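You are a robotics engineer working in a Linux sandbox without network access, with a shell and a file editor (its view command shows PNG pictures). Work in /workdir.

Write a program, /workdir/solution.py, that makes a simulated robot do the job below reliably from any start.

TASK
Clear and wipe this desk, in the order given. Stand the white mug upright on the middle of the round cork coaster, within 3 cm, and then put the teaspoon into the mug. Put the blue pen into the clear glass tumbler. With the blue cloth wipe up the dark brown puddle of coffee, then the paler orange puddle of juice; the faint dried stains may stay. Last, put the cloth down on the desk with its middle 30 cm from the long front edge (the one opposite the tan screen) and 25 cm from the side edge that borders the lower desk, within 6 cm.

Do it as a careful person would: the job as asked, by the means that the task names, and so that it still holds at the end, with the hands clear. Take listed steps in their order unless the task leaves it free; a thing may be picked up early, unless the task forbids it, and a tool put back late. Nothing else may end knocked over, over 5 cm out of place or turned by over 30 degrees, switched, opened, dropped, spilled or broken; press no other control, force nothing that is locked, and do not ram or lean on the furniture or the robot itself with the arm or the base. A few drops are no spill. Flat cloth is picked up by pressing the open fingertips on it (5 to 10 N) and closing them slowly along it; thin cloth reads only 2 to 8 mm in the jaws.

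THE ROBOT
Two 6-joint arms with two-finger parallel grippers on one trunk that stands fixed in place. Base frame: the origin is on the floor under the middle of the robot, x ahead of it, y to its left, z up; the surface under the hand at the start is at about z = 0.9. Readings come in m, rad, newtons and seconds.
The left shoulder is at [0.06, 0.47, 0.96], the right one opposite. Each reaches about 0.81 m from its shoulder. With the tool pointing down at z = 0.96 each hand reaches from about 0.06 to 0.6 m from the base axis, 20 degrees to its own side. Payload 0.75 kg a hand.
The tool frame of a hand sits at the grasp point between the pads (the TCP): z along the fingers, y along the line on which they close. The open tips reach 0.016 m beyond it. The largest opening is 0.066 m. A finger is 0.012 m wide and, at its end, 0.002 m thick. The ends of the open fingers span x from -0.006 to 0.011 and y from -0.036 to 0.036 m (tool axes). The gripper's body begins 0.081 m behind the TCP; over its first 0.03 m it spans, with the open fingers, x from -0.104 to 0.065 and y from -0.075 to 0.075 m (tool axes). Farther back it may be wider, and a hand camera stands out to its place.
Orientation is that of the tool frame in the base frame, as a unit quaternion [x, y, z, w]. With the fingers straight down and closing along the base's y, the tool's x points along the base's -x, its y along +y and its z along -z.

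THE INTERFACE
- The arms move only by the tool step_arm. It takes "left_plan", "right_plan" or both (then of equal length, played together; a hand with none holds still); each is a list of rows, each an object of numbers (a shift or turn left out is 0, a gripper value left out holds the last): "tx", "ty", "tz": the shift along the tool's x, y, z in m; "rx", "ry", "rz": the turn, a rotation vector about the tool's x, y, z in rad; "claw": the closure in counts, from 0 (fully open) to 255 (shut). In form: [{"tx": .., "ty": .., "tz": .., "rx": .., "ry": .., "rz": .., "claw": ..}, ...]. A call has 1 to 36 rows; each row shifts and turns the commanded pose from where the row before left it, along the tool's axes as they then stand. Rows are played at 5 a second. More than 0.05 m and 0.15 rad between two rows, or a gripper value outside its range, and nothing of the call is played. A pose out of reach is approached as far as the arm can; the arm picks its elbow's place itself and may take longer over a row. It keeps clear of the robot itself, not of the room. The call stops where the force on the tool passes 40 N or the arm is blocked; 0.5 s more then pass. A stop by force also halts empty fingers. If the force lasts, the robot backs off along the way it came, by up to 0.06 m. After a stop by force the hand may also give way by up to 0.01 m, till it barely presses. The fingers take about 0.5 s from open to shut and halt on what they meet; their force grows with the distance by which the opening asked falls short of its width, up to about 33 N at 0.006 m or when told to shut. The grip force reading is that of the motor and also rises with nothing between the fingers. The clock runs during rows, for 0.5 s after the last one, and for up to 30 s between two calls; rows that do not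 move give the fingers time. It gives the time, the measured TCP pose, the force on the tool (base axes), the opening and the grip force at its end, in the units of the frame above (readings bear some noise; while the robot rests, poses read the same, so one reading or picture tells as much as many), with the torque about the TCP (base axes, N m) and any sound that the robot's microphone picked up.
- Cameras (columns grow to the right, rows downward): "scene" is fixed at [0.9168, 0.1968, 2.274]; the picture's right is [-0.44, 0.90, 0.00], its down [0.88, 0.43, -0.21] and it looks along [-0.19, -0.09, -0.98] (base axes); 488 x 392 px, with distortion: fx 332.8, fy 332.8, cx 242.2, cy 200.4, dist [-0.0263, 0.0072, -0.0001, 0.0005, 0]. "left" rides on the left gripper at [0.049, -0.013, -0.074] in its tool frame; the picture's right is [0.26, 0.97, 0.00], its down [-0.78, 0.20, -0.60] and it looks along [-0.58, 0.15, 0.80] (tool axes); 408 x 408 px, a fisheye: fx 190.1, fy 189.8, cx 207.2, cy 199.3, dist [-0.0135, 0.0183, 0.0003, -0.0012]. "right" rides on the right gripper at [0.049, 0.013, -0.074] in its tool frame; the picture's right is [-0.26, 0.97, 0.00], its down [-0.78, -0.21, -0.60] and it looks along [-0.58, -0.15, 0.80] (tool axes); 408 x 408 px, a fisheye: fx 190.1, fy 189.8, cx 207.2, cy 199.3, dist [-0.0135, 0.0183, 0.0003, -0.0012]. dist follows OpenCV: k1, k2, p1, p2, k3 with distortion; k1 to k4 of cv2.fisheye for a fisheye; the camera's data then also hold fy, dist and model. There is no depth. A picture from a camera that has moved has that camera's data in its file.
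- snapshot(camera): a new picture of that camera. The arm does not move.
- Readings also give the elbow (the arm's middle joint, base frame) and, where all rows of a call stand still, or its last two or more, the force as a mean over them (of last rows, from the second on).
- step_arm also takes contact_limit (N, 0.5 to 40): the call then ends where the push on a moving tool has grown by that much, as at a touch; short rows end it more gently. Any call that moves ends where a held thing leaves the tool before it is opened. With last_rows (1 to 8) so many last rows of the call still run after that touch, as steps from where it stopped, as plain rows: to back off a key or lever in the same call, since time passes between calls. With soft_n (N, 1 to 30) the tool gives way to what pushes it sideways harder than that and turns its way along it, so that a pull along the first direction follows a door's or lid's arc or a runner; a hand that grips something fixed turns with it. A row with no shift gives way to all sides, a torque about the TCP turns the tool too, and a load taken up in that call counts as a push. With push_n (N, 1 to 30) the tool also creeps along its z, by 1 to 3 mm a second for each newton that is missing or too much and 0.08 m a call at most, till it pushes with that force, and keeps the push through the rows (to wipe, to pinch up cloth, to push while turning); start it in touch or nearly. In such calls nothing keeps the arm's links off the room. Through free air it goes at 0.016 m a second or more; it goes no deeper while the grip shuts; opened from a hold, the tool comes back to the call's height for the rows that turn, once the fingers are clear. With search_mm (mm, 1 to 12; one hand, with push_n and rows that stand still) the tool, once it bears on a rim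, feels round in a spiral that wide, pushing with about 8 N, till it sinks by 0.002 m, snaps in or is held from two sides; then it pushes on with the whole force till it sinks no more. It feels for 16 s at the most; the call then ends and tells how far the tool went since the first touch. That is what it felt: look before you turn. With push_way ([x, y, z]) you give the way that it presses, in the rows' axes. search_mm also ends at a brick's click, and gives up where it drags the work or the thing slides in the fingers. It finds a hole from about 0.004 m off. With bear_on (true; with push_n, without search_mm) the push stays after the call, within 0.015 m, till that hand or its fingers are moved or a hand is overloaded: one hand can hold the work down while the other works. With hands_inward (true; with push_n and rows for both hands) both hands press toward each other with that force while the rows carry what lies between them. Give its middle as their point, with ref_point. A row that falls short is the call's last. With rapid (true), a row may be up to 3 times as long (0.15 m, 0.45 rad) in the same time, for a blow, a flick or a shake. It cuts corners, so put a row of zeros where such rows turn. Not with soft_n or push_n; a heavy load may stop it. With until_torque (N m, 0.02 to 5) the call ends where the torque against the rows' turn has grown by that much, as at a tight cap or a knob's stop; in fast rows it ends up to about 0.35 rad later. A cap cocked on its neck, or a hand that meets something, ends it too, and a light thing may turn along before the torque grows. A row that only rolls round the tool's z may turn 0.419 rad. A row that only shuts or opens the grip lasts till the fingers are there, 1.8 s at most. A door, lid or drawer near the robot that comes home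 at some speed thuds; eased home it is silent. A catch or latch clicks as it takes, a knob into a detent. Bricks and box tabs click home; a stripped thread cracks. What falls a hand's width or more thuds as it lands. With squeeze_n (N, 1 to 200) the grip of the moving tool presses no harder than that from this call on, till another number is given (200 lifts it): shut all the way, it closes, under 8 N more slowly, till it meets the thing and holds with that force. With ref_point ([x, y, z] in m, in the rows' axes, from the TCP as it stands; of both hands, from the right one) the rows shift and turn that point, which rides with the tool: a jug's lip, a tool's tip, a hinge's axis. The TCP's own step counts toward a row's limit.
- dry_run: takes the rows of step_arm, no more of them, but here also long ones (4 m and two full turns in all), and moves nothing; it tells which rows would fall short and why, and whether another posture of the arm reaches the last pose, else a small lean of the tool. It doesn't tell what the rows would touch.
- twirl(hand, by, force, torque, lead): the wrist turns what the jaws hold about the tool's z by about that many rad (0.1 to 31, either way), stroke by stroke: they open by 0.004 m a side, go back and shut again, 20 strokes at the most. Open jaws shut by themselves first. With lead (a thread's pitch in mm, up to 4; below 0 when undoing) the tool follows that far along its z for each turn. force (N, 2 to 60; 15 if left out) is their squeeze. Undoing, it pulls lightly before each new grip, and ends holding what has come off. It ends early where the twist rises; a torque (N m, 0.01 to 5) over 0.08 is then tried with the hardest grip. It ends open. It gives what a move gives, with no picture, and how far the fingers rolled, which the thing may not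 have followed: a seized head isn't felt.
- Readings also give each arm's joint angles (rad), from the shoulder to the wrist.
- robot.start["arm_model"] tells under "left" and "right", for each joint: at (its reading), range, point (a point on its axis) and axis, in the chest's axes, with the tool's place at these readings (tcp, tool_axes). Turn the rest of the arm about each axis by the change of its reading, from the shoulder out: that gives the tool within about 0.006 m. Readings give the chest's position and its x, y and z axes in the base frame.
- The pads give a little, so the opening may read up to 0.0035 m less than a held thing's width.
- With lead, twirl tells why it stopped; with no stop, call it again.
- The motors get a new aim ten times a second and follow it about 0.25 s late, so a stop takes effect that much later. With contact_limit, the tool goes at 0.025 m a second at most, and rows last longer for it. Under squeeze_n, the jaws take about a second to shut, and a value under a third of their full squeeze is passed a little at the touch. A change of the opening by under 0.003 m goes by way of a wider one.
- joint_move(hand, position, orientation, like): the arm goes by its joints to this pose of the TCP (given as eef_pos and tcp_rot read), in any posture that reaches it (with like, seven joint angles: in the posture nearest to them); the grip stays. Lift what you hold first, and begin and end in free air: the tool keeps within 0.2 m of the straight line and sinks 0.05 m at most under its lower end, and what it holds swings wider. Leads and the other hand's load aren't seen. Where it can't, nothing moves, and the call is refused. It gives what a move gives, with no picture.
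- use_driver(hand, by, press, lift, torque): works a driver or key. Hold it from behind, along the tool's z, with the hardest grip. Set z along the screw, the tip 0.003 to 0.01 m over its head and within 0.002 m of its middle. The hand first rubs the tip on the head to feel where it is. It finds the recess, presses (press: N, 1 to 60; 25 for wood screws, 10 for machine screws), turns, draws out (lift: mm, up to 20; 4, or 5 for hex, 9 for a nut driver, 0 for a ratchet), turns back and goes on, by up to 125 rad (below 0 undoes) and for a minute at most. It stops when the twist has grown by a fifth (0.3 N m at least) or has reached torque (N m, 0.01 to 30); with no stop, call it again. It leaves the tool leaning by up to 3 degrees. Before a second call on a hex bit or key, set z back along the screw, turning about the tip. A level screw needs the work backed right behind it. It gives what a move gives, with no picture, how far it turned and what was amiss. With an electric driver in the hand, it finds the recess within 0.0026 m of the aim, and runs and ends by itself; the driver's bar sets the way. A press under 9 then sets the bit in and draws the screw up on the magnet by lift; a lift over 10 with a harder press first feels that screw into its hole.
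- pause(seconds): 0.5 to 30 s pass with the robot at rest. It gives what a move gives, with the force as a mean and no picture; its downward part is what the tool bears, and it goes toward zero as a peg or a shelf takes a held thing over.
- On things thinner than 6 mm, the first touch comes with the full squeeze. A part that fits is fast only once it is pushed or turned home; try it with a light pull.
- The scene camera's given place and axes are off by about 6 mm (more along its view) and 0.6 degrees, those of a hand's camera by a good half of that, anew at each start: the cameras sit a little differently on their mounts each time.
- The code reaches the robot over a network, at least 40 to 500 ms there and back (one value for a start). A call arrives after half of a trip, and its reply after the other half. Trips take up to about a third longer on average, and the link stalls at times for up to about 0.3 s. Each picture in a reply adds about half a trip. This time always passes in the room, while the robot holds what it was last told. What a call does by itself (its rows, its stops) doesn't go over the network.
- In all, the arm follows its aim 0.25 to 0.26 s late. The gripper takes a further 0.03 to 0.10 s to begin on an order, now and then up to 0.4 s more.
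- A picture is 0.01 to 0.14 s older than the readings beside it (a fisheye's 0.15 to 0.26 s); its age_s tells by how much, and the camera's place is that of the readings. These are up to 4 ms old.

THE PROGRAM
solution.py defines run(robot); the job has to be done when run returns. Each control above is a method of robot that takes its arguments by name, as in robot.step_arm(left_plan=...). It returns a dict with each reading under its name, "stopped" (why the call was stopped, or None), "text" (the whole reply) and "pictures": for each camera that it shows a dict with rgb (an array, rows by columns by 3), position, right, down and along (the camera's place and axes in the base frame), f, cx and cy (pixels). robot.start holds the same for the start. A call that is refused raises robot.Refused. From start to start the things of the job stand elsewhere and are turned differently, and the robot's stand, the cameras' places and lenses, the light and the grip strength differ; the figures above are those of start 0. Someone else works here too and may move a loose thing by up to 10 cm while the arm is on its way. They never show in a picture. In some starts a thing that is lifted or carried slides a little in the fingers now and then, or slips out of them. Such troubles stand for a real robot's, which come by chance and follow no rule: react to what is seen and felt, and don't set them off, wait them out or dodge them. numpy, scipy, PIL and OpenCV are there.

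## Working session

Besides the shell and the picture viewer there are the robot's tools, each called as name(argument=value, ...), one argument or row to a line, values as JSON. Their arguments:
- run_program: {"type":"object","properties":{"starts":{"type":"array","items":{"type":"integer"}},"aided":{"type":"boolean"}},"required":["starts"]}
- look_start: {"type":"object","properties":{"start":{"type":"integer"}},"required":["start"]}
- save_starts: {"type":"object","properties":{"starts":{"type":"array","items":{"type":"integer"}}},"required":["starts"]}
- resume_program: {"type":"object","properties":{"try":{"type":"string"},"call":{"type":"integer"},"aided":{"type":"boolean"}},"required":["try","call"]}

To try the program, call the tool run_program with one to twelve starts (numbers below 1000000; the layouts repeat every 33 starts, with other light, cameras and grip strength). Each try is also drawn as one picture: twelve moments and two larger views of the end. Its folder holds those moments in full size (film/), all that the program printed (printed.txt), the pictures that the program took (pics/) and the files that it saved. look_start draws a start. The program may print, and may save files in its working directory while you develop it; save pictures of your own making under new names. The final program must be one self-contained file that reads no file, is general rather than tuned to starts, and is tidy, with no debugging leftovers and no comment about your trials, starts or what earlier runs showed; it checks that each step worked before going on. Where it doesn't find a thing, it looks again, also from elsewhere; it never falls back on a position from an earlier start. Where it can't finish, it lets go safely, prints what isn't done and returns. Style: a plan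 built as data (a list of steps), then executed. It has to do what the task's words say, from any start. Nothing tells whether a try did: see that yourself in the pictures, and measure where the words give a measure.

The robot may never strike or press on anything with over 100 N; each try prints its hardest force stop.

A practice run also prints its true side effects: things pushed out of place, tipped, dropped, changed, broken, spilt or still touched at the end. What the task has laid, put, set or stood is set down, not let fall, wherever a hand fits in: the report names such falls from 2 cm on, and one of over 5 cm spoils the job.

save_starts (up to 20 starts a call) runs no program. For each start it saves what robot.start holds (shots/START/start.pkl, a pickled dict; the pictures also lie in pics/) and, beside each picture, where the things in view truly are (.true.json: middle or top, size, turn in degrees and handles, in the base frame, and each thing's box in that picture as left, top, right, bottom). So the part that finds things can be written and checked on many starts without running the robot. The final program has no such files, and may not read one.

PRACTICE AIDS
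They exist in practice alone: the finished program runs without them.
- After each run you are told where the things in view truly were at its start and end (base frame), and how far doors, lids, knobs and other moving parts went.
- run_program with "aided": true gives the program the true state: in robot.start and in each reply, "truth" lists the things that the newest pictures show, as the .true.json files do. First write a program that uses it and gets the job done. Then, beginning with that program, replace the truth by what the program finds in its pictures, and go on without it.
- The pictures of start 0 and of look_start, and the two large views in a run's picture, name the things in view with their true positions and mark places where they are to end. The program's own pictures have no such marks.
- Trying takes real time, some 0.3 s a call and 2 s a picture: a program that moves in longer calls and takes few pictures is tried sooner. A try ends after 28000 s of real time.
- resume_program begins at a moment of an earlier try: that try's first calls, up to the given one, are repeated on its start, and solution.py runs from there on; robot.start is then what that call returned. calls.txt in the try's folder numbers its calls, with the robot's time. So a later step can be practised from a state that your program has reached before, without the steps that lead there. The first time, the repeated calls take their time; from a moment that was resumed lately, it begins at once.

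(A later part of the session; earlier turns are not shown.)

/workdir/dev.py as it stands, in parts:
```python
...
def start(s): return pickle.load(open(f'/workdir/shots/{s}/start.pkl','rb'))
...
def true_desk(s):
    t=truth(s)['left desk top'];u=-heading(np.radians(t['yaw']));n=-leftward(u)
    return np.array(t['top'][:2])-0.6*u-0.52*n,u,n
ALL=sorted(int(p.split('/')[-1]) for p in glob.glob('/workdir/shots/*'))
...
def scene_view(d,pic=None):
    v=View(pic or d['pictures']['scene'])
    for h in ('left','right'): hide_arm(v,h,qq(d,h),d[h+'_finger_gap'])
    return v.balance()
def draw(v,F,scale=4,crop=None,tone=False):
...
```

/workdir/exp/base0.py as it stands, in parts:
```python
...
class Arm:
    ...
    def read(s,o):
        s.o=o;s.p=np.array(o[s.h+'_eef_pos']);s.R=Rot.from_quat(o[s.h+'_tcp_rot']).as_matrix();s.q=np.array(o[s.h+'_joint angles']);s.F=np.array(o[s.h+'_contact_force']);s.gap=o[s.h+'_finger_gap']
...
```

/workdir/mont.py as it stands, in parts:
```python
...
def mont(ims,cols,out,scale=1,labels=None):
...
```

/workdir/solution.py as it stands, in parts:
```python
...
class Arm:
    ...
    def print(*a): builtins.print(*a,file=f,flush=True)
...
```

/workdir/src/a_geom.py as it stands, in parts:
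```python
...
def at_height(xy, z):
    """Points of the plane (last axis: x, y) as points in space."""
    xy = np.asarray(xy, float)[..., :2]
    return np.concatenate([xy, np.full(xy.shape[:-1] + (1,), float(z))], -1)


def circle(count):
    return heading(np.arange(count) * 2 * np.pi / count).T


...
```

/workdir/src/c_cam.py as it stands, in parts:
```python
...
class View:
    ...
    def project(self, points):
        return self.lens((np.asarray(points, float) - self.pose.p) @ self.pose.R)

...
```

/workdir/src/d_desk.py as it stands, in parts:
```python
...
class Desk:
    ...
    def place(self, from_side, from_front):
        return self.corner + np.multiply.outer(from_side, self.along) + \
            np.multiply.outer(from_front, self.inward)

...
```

View /workdir/start0/pics/000_scene.png

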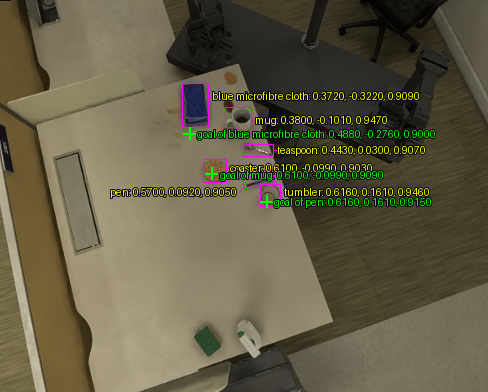

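```bash
cd /workdir; cat tab.py mont.py; cat solution.py | head -80; ls runs/007_start0 runs/007_start0/film; cat shots/0/pics/*scene*.true.json | head -c 5000
```

```text
import json,pickle,numpy as np,sys,glob
def truth(s):
    T={}
    for c in ['left','right','scene']:
        try:
            for t in json.load(open(f'shots/{s}/pics/000_{c}.true.json'))['things']: T[t['name']]=t
        except FileNotFoundError: pass
    return T
if __name__=='__main__':
  for s in range(40):
    T=truth(s); d=pickle.load(open(f'shots/{s}/start.pkl','rb'))
    o=f'{s:2d} '
    for n in ['mug','coaster','teaspoon','pen','tumbler','blue microfibre cloth']:
        t=T.get(n)
        if t is None: o+=f'{n[:4]} ---- | '; continue
        o+=f"{n[:3]} {t['centre'][0]:.2f} {t['centre'][1]:5.2f} {t.get('yaw',0):4.0f}| "
    t=T.get('left desk top')
    print(o, t and (t['top'],t['yaw']), np.round(d['left_eef_pos'],2),np.round(d['right_eef_pos'],2), [n for n in T if n not in ['mug','coaster','teaspoon','pen','tumbler','blue microfibre cloth','left desk top']])
import sys,cv2,numpy as np
def mont(ims,cols,out,scale=1,labels=None):
    ims=[cv2.resize(i,None,fx=scale,fy=scale,interpolation=cv2.INTER_CUBIC if scale>1 else cv2.INTER_AREA) if scale!=1 else i.copy() for i in ims]
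    h=max(i.shape[0] for i in ims);w=max(i.shape[1] for i in ims)
    rows=(len(ims)+cols-1)//cols
    M=np.zeros((rows*h,cols*w,3),np.uint8)
    for k,i in enumerate(ims):
        if labels: cv2.putText(i,str(labels[k]),(4,16),cv2.FONT_HERSHEY_SIMPLEX,0.55,(0,255,255),1,cv2.LINE_AA)
        M[k//cols*h:k//cols*h+i.shape[0],k%cols*w:k%cols*w+i.shape[1]]=i
    cv2.imwrite(out,M)
if __name__=='__main__':
    out=sys.argv[1];cols=int(sys.argv[2]);scale=float(sys.argv[3]);fs=sys.argv[4:]
    mont([cv2.imread(f) for f in fs],cols,out,scale,[f[-26:] for f in fs])
import numpy as np, time, os, pickle
from scipy.spatial.transform import Rotation as Rot
np.set_printoptions(precision=4,suppress=True,linewidth=200)
def rv(R): return Rot.from_matrix(R).as_rotvec()
def mat(v): return Rot.from_rotvec(v).as_matrix()
DOWN=np.diag([-1.,1,-1])
def ori(az,tilt,roll=0): return mat([0,0,az])@mat([0,-tilt,0])@DOWN@mat([0,0,roll])
class Arm:
    def __init__(s,robot,h):
        s.r=robot;s.h=h;s.read(robot.start);s.cp,s.cR=s.p.copy(),s.R.copy()
    def read(s,o):
        s.o=o;s.p=np.array(o[s.h+'_eef_pos']);s.R=Rot.from_quat(o[s.h+'_tcp_rot']).as_matrix();s.q=np.array(o[s.h+'_joint angles']);s.F=np.array(o[s.h+'_contact_force']);s.gap=o[s.h+'_finger_gap']
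    def go(s,p,R,step=0.03,claw=None,hold=0,**kw):
        p=np.array(p,float);w=rv(s.cR.T@R)
        n=int(max(1,np.ceil(np.linalg.norm(p-s.cp)/step),np.ceil(np.linalg.norm(w)/0.12)))
        rows=[];d=(p-s.cp)/n;Rc=s.cR
        for i in range(n):
            t=Rc.T@d; rows.append(dict(tx=t[0],ty=t[1],tz=t[2],rx=w[0]/n,ry=w[1]/n,rz=w[2]/n)); Rc=Rc@mat(w/n)
            rows[-1]={k:float(v) for k,v in rows[-1].items()}
            if claw is not None: rows[-1]['claw']=claw
        rows+=[{'tx':0.0}]*hold
        for k in range(0,len(rows),36):
            t0=time.time()
            o=s.r.step_arm(**{s.h+'_plan':rows[k:k+36]},**kw)
        s.cp,s.cR=p,R;s.read(o)
        print(f"t={o['t']} n={len(rows)} wall={time.time()-t0:.1f} cmd",p,'err mm',np.round((s.p-p)*1e3,1),'deg',np.round(np.degrees(rv(s.R@R.T)),1),'F',s.F,'q',s.q,'gap',s.gap,o['stopped'],list(o.get('pictures',{})))
        return o
def run(robot):
    import builtins
    A=Arm(robot,'right');f=open('log.txt','w')
    global print
    def print(*a): builtins.print(*a,file=f,flush=True)
    az=0.2
    A.go([0.5,-0.38,1.1],ori(az,0),claw=255)
    A.go([0.5,-0.38,0.95],ori(az,0))
    for z in [0.94,0.93,0.92,0.915,0.91,0.905,0.90,0.89,0.88,0.87,0.88,0.89,0.90,0.91,0.92,0.93,0.94,0.95,0.96]:
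        o=A.go([0.5,-0.38,z],ori(az,0),hold=2)
    print('contact_limit')
    A.go([0.5,-0.38,1.0],ori(az,0)); A.go([0.5,-0.38,0.97],ori(az,0))
    o=A.go([0.5,-0.38,0.87],ori(az,0),step=0.005,contact_limit=4);print(o['text'])
    A.cp=A.p.copy();A.cR=A.R.copy()
    A.go(A.cp,A.cR,hold=2)
    print('push')
    o=A.go(A.cp,A.cR,hold=10,push_n=6);print(o['text'])
    A.go(A.cp,A.cR,hold=2)
    o=A.go(A.cp+[0,0.05,0],A.cR,step=0.005,push_n=6);print(o['text'])
    A.go(A.cp,A.cR,hold=2)
    A.go(A.cp+[0,0,0.05],A.cR,hold=2)
    A.go(A.cp+[0,0,0.05],A.cR,hold=2)
runs/007_start0:
calls.txt
film
film.png
log.txt
pics
printed.txt
solution.py

runs/007_start0/film:
00_0s.png
01_6s.png
02_12s.png
03_12s.png
04_18s.png
05_24s.png
06_30s.png
07_35s.png
08_42s.png
09_42s.png
10_48s.png
11_52s.png
{"time_s": 0.0, "things": [{"name": "mug", "centre": [0.38, -0.101, 0.947], "size": [0.116, 0.078, 0.095], "yaw": -45.0, "tilt": 0, "foot_top_z": [0.9, 0.995], "handles": [[0.418, -0.139, 0.955]], "box": [225, 107, 251, 133]}, {"name": "coaster", "centre": [0.61, -0.099, 0.903], "size": [0.1, 0.1, 0.006], "yaw": -141.0, "tilt": 0, "foot_top_z": [0.9, 0.906], "box": [203, 159, 226, 182]}, {"name": "teaspoon", "centre": [0.443, 0.03, 0.907], "size": [0.14, 0.029, 0.014], "yaw": -83.0, "tilt": 0, "foot_top_z": [0.9, 0.914], "handles": [[0.44, 0.049, 0.907]], "box": [243, 144, 273, 156]}, {"name": "pen", "centre": [0.57, 0.092, 0.905], "size": [0.142, 0.012, 0.01], "yaw": -45.0, "tilt": 0, "foot_top_z": [0.9, 0.91], "box": [243, 176, 274, 187]}, {"name": "tumbler", "centre": [0.616, 0.161, 0.946], "size": [0.08, 0.078, 0.092], "yaw": -164.0, "tilt": 0, "foot_top_z": [0.9, 0.992], "box": [260, 184, 280, 206]}, {"name": "blue microfibre cloth", "centre": [0.372, -0.322, 0.909], "corners": [[0.486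, -0.306, 0.903], [0.43, -0.227, 0.904], [0.273, -0.331, 0.91], [0.318, -0.416, 0.905]], "top_z": 0.931, "own_corners": [[0.486, -0.306, 0.903], [0.461, -0.317, 0.925], [0.458, -0.321, 0.928], [0.485, -0.307, 0.901]], "lies_open": 0.14, "box": [182, 83, 208, 127]}, {"name": "left desk top", "top": [0.891, -0.184, 0.9], "size": [1.14, 0.52], "yaw": -135.0}]}
```

View /workdir/runs/007_start0/film.png

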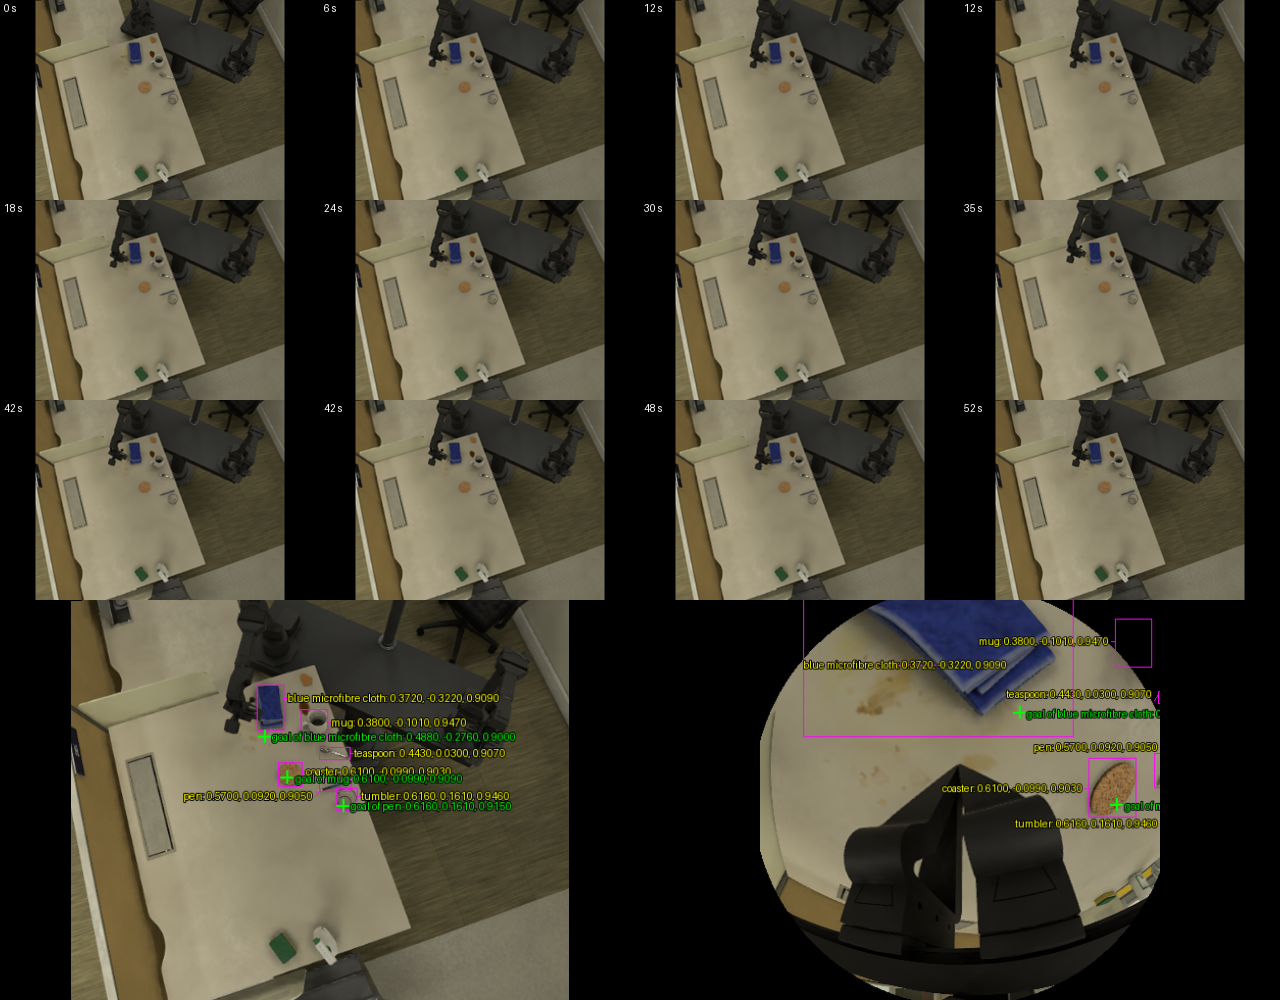

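```bash
cd /workdir; python tab.py | head -33; cat runs/007_start0/log.txt | cut -c1-260 | tail -22
```

```text
 0 mug 0.38 -0.10  -45| coa 0.61 -0.10 -141| tea 0.44  0.03  -83| pen 0.57  0.09  -45| tum 0.62  0.16 -164| blu 0.37 -0.32    0|  ([0.891, -0.184, 0.9], -135.0) [0.3  0.47 1.16] [ 0.28 -0.22  1.18] []
 1 mug 0.38 -0.08  -45| coa 0.53 -0.13   25| tea 0.48 -0.01 -140| pen 0.65  0.07   76| tum 0.54  0.15 -136| blu 0.37 -0.32    0|  ([0.891, -0.184, 0.9], -135.0) [0.3  0.47 1.18] [ 0.3  -0.19  1.18] []
 2 mug 0.48  0.02  -45| coa 0.65 -0.03 -149| tea 0.55  0.09  119| pen 0.64  0.14  -40| tum 0.72  0.23  -57| blu 0.44 -0.25    0|  ([0.962, -0.113, 0.9], -135.0) [0.3  0.47 1.18] [ 0.26 -0.13  1.18] []
 3 mug 0.38 -0.13  -45| coa 0.56 -0.21   40| tea 0.47 -0.07  128| pen 0.57 -0.08  -41| tum 0.67  0.07   50| blu 0.37 -0.39    0|  ([0.891, -0.255, 0.9], -135.0) [0.3  0.47 1.18] [ 0.29 -0.3   1.18] []
 4 mug 0.42 -0.18  -45| coa 0.61 -0.20 -168| tea 0.50 -0.06  -59| pen 0.48  0.06  -26| tum 0.63  0.17   26| blu 0.34 -0.36    0|  ([0.856, -0.219, 0.9], -135.0) [0.3  0.47 1.18] [ 0.28 -0.21  1.18] []
 5 mug 0.46 -0.02  -45| coa 0.68 -0.09   91| tea 0.58  0.06  117| pen 0.63  0.14  129| tum 0.69  0.30   71| blu 0.44 -0.25    0|  ([0.962, -0.113, 0.9], -135.0) [0.3  0.47 1.18] [ 0.26 -0.14  1.18] []
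 6 mug 0.35 -0.06  -45| coa 0.56 -0.10  123| tea 0.44  0.02  -33| pen 0.54  0.14   81| tum 0.72  0.14   -6| blu 0.37 -0.32    0|  ([0.891, -0.184, 0.9], -135.0) [0.3  0.47 1.16] [ 0.28 -0.21  1.18] []
 7 mug 0.41 -0.20  -45| coa 0.57 -0.27  -37| tea 0.52 -0.08  -47| pen 0.62  0.11 -136| tum 0.65  0.04  -63| blu 0.37 -0.39    0|  ([0.891, -0.255, 0.9], -135.0) [0.3  0.47 1.16] [ 0.29 -0.35  1.18] []
 8 mug 0.35 -0.08  -45| coa 0.54 -0.17  -75| tea 0.44  0.02  171| pen 0.60 -0.01  129| tum 0.62  0.20  177| blu 0.37 -0.32    0|  ([0.891, -0.184, 0.9], -135.0) [0.3  0.47 1.18] [ 0.31 -0.29  1.18] []
 9 mug 0.42  0.57   45| coa 0.38  0.76  -42| tea 0.33  0.49  138| pen 0.25  0.69 -121| tum 0.19  0.85 -117| blu 0.60  0.51    0|  ([0.467, 1.032, 0.9], -45.0) [0.27 0.32 1.2 ] [ 0.3  -0.47  1.16] []
10 mug 0.46 -0.17  -45| coa 0.61 -0.05  149| tea 0.40 -0.01  -36| pen 0.50  0.11 -107| tum 0.67  0.10   15| blu 0.37 -0.32    0|  ([0.891, -0.184, 0.9], -135.0) [0.3  0.47 1.16] [ 0.27 -0.22  1.18] []
11 mug 0.38 -0.04  -45| coa 0.50 -0.12 -152| tea 0.46  0.06  179| pen 0.55  0.09  132| tum 0.67  0.08 -161| blu 0.37 -0.32    0|  ([0.891, -0.184, 0.9], -135.0) [0.3  0.47 1.18] [ 0.31 -0.28  1.18] []
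12 mug 0.37 -0.07  -45| coa 0.52 -0.19  -73| tea 0.53 -0.06  -42| pen 0.55  0.07  173| tum 0.67  0.13   64| blu 0.37 -0.32    0|  ([0.891, -0.184, 0.9], -135.0) [0.3  0.47 1.16] [ 0.29 -0.21  1.18] []
13 mug 0.50 -0.15  -45| coa 0.62 -0.04  152| tea 0.40 -0.04  -88| pen 0.51  0.07  110| tum 0.70  0.11   57| blu 0.37 -0.32    0|  ([0.891, -0.184, 0.9], -135.0) [0.3  0.47 1.18] [ 0.28 -0.21  1.18] []
14 mug 0.53 -0.08  -45| coa 0.65 -0.14 -135| tea 0.51  0.04 -139| pen 0.63  0.14  135| tum 0.70  0.20  -95| blu 0.44 -0.25    0|  ([0.962, -0.113, 0.9], -135.0) [0.3  0.47 1.18] [ 0.26 -0.12  1.18] []
15 mug 0.42 -0.06  -45| coa 0.59 -0.21   -2| tea 0.49  0.07   68| pen 0.61  0.02   91| tum 0.65  0.16  117| blu 0.37 -0.32    0|  ([0.891, -0.184, 0.9], -135.0) [0.3  0.47 1.18] [ 0.29 -0.2   1.18] []
16 mug 0.46 -0.16  -45| coa 0.63 -0.10  -76| tea 0.36 -0.03   62| pen 0.53  0.09  142| tum 0.65  0.17 -120| blu 0.37 -0.32    0|  ([0.891, -0.184, 0.9], -135.0) [0.3  0.47 1.18] [ 0.31 -0.28  1.18] []
17 mug 0.40 -0.04  -45| coa 0.53 -0.12 -113| tea 0.53  0.04  130| pen 0.53  0.11  131| tum 0.63  0.15   92| blu 0.37 -0.32    0|  ([0.891, -0.184, 0.9], -135.0) [0.3  0.47 1.16] [ 0.28 -0.22  1.18] []
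18 mug 0.43  0.01  -45| coa 0.56 -0.18  167| tea 0.51  0.04  -38| pen 0.58  0.08  161| tum 0.71  0.20 -179| blu 0.41 -0.29    0|  ([0.926, -0.148, 0.9], -135.0) [0.3  0.47 1.18] [ 0.26 -0.13  1.18] []
19 mug 0.37 -0.06  -45| coa 0.56 -0.16 -122| tea 0.48 -0.01  118| pen 0.58  0.06  -32| tum 0.68  0.10 -104| blu 0.37 -0.32    0|  ([0.891, -0.184, 0.9], -135.0) [0.3  0.47 1.16] [ 0.29 -0.2   1.18] []
20 mug 0.45 -0.14  -45| coa 0.66 -0.07  115| tea 0.45  0.01  -45| pen 0.51  0.02  -51| tum 0.61  0.12 -172| blu 0.37 -0.32    0|  ([0.891, -0.184, 0.9], -135.0) [0.3  0.47 1.18] [ 0.28 -0.22  1.18] []
21 mug 0.47 -0.03  -45| coa 0.68 -0.10   19| tea 0.51  0.10  -21| pen 0.62  0.14  -43| tum 0.70  0.29  106| blu 0.44 -0.25    0|  ([0.962, -0.113, 0.9], -135.0) [0.3  0.47 1.18] [ 0.27 -0.11  1.18] []
22 mug 0.40 -0.03  -45| coa 0.57 -0.13  -98| tea 0.45  0.01  -45| pen 0.50  0.08  -72| tum 0.65  0.04  -63| blu 0.37 -0.32    0|  ([0.891, -0.184, 0.9], -135.0) [0.3  0.47 1.16] [ 0.27 -0.22  1.18] []
23 mug 0.42 -0.05  -45| coa 0.53 -0.17   -4| tea 0.45  0.01  -45| pen 0.63  0.08  141| tum 0.63  0.21   12| blu 0.37 -0.32    0|  ([0.891, -0.184, 0.9], -135.0) [0.3  0.47 1.18] [ 0.29 -0.2   1.18] []
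24 mug 0.42 -0.45    0| coa 0.60 -0.36  -30| tea 0.32 -0.19  -89| pen 0.46 -0.26    1| tum 0.46 -0.17 -161| blu 0.54 -0.61    0|  ([0.81, -0.15, 0.9], -90.0) [0.3  0.47 1.16] [ 0.27 -0.32  1.18] ['spray bottle trigger', 'spray bottle']
25 mug 0.42 -0.01  -45| coa 0.64 -0.12   56| tea 0.48  0.07  124| pen 0.69  0.10 -125| tum 0.64  0.23  145| blu 0.44 -0.25    0|  ([0.962, -0.113, 0.9], -135.0) [0.27 0.11 1.18] [ 0.27 -0.12  1.18] []
26 mug 0.39 -0.17  -45| coa 0.54 -0.23   -3| tea 0.45 -0.09  150| pen 0.52 -0.05  -62| tum 0.66  0.10  106| blu 0.37 -0.39    0|  ([0.891, -0.255, 0.9], -135.0) [0.3  0.47 1.16] [ 0.29 -0.3   1.18] []
27 mug 0.42 -0.12  -45| coa 0.60 -0.05  -42| tea 0.47  0.01 -139| pen 0.55  0.09  -42| tum 0.63  0.19  160| blu 0.37 -0.32    0|  ([0.891, -0.184, 0.9], -135.0) [0.3  0.47 1.16] [ 0.27 -0.23  1.18] []
28 mug 0.44 -0.08  -45| coa 0.51 -0.19  -52| tea 0.53 -0.02  -51| pen 0.59 -0.01  134| tum 0.69  0.18  169| blu 0.37 -0.32    0|  ([0.891, -0.184, 0.9], -135.0) [0.3  0.47 1.16] [ 0.28 -0.22  1.18] []
29 mug 0.39 -0.07  -45| coa 0.53 -0.20  -81| tea 0.46  0.03  179| pen 0.57  0.06  -48| tum 0.71  0.13 -154| blu 0.37 -0.32    0|  ([0.891, -0.184, 0.9], -135.0) [0.3  0.47 1.18] [ 0.28 -0.22  1.18] []
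30 mug 0.36 -0.13  -45| coa 0.61 -0.20  123| tea 0.46 -0.09  128| pen 0.60  0.10   41| tum 0.62  0.01   90| blu 0.37 -0.39    0|  ([0.891, -0.255, 0.9], -135.0) [0.3  0.47 1.16] [ 0.28 -0.31  1.21] []
31 mug 0.38 -0.10  -45| coa 0.57 -0.17   15| tea 0.44  0.01  104| pen 0.64  0.11 -144| tum 0.56  0.15  132| blu 0.37 -0.32    0|  ([0.891, -0.184, 0.9], -135.0) [0.3  0.47 1.16] [ 0.27 -0.22  1.18] []
32 mug 0.37 -0.17  -45| coa 0.50 -0.24   81| tea 0.45 -0.02  -63| pen 0.53  0.01  -49| tum 0.55  0.16 -121| blu 0.34 -0.36    0|  ([0.856, -0.219, 0.9], -135.0) [0.3  0.47 1.18] [ 0.3  -0.29  1.18] []
left_tcp_rot: [0.001, 1.0, -0.001, -0.003]
left_contact_force: [0.3, 0.6, 0.0]
left_moment: [0.0, -0.03, 0.01]
left_finger_gap: 0.0662
left_grip_force: 0.1
left_joint angles: [-0.002, -0.337, 0.0, 1.587, 0.002, 1.901, -0.003]
left_elbow: [0.0173, 0.4678, 1.2626]
right_eef_pos: [0.5012, -0.3323, 0.9176]
right_tcp_rot: [-0.097, 0.995, 0.007, 0.02]
right_contact_force: [-10.4, -3.2, 1.7]
right_moment: [0.02, 0.36, 0.0]
right_finger_gap: 0.0
right_grip_force: 0.0
right_joint angles: [0.3, 0.393, 0.0, 1.506, 0.007, 1.201, 0.103]
right_elbow: [0.2233, -0.4234, 1.2129]
right joints allow a turn about the tool's z of: [2.967, -3.142]
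chest position: [-0.0001, 0.0001, 0.96]
chest axes: [[1.0, 0.0, 0.0], [0.0, 1.0, 0.0], [0.0, 0.0, 1.0]]
stops so far: 1, the hardest at 50 N
t=48.0 n=3 wall=1.6 cmd [ 0.4995 -0.3317  0.9768] err mm [  1.9  -0.4 -59.3] deg [0.1 0.1 0.1] F [-9.4 -3.6  1.6] q [0.3   0.394 0.    1.506 0.007 1.199 0.103] gap 0.0 None []
t=49.7 n=4 wall=2.5 cmd [ 0.4995 -0.3317  1.0268] err mm [  2.3   0.4 -75.8] deg [-0.4  2.   0.2] F [-0.8 -0.1 -7.6] q [0.302 0.387 0.    1.4   0.007 1.346 0.105] gap 0.0 None []
t=51.3 n=4 wall=2.2 cmd [ 0.4995 -0.3317  1.0768] err mm [  3.3   0.8 -77. ] deg [-0.4  2.   0.2] F [ 0.4 -0.2 -8.3] q [0.302 0.368 0.    1.267 0.007 1.499 0.105] gap 0.0 None []
```

```bash
cd /workdir; cat > exp/divider.py <<'E'
exec(open('/workdir/dev.py').read())
ims=[];lab=[]
P=[(s,start(s)['pictures']['scene']['position']) for s in ALL]
for s,p in P[:40]: print(s,np.round(p,2),end='; ')
for s in (42,1,9,24,5,13,17,30):
    d=start(s);v=scene_view(d);c,u,n=true_desk(s);D=Desk(c,u)
    im=draw(v,{},4)
    for h,col in ((0,(0,255,0)),(0.1,(255,255,0)),(0.2,(0,0,255)),(0.3,(255,0,255))):
        pts=at_height(D.place(np.zeros(5),np.array([0.3,0.4,0.5,0.6,0.8])),0.9+h)
        uv=(v.project(pts)*4).astype(np.int32);cv2.polylines(im,[uv],False,col,1)
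        for x in uv: cv2.circle(im,tuple(map(int,x)),3,col,-1)
    cc=(v.project(at_height(D.place(0.0,0.5),1.0))*4).astype(int);r=240
    ims.append(np.pad(im,((r,r),(r,r),(0,0)))[cc[1]:cc[1]+2*r,cc[0]:cc[0]+2*r].copy());lab.append(s)
mont(ims,4,'v/a.png',0.8,lab)
E
python exp/divider.py
```

```text
0 [0.92 0.2  2.27]; 1 [0.6  0.4  2.26]; 2 [ 0.68 -0.24  2.26]; 3 [0.67 0.1  2.34]; 4 [0.78 0.36 2.26]; 5 [0.81 0.02 2.3 ]; 6 [0.94 0.22 2.26]; 7 [0.96 0.27 2.27]; 8 [0.87 0.04 2.3 ]; 9 [ 0.76 -0.14  2.28]; 10 [ 0.89 -0.03  2.29]; 11 [0.31 0.13 2.26]; 12 [0.83 0.09 2.3 ]; 13 [0.86 0.35 2.26]; 14 [0.93 0.13 2.29]; 15 [0.96 0.1  2.27]; 16 [0.83 0.07 2.3 ]; 17 [ 0.77 -0.39  2.24]; 18 [0.92 0.26 2.27]; 19 [0.62 0.24 2.3 ]; 20 [ 0.93 -0.39  2.21]; 21 [0.81 0.17 2.29]; 22 [0.47 0.04 2.3 ]; 23 [0.81 0.13 2.3 ]; 24 [ 0.78 -0.49  2.21]; 25 [ 0.84 -0.28  2.2 ]; 26 [0.94 0.05 2.31]; 27 [0.59 0.24 2.29]; 28 [ 0.91 -0.02  2.29]; 29 [0.69 0.4  2.25]; 30 [0.62 0.14 2.33]; 31 [ 0.9  -0.1   2.29]; 32 [1.13 0.13 2.22]; 33 [ 1.   -0.01  2.27]; 34 [0.57 0.29 2.28]; 35 [ 0.99 -0.18  2.2 ]; 36 [ 1.14 -0.19  2.23]; 37 [0.58 0.09 2.32]; 38 [ 0.71 -0.32  2.18]; 39 [0.88 0.01 2.29]; 
```

View /workdir/v/a.png

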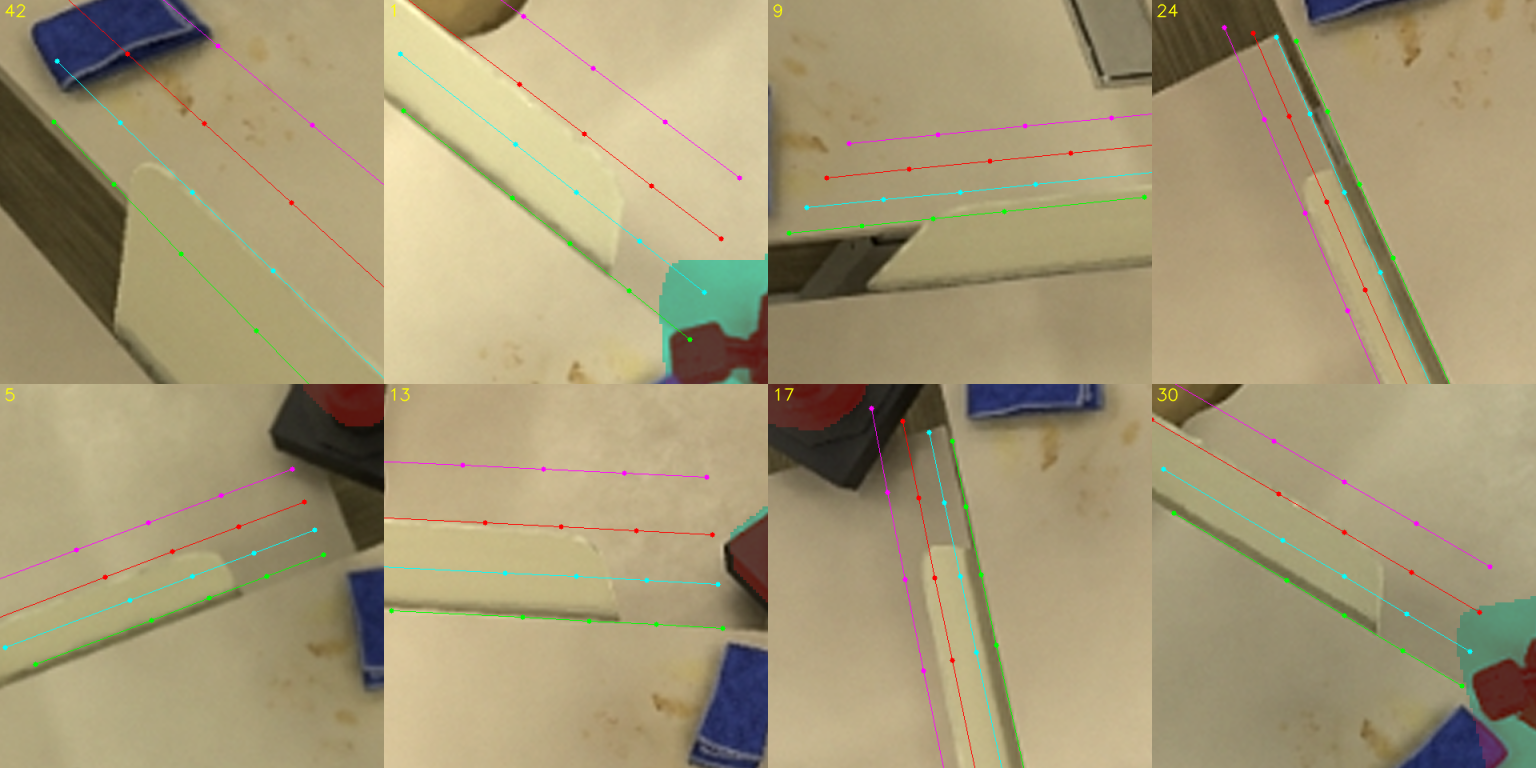

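```bash
cd /workdir; ls -t exp; cat exp/$(ls -t exp | grep -i cal | head -1); sed -n '/^def run/,$p' runs/004_start0/solution.py
```

```text
divider.py
t.py
reg.pkl
reg0.py
evalscene.py
cam0.py
kin0.py
base0.py
def run(robot):
    rng=np.random.default_rng(1); log=[]
    log.append(robot.snapshot(camera='scene'))
    for h in ['right','left']:
        A=Arm(robot,h); home=ik(h,A.cp,A.cR); k=0
        while k<22:
            p=np.array([rng.uniform(0.3,0.62),rng.uniform(-0.3,0.05) if h=='right' else rng.uniform(-0.1,0.15),rng.uniform(1.09,1.15)])
            az=np.arctan2(*(p-SH[h])[1::-1])
            roll=[0,0,0,1.5,-1.5,2.6,-2.6][k//3%7]+rng.uniform(-.3,.3)
            R=ori(az+rng.uniform(-.6,.6),rng.uniform(0,0.9),roll)
            q=ik(h,p,R)
            if q is None or abs(q[5])>2.9 or not 0.4<q[4]<2.1 or q[1]>1.15: continue
            k+=1
            o=jgo(A,q); s=robot.snapshot(camera=h)
            log.append(dict(h=h,o=o,s=s,cq=q))
        jgo(A,home)
    pickle.dump(log,open('log.pkl','wb'))cat: exp/: Is a directory
```

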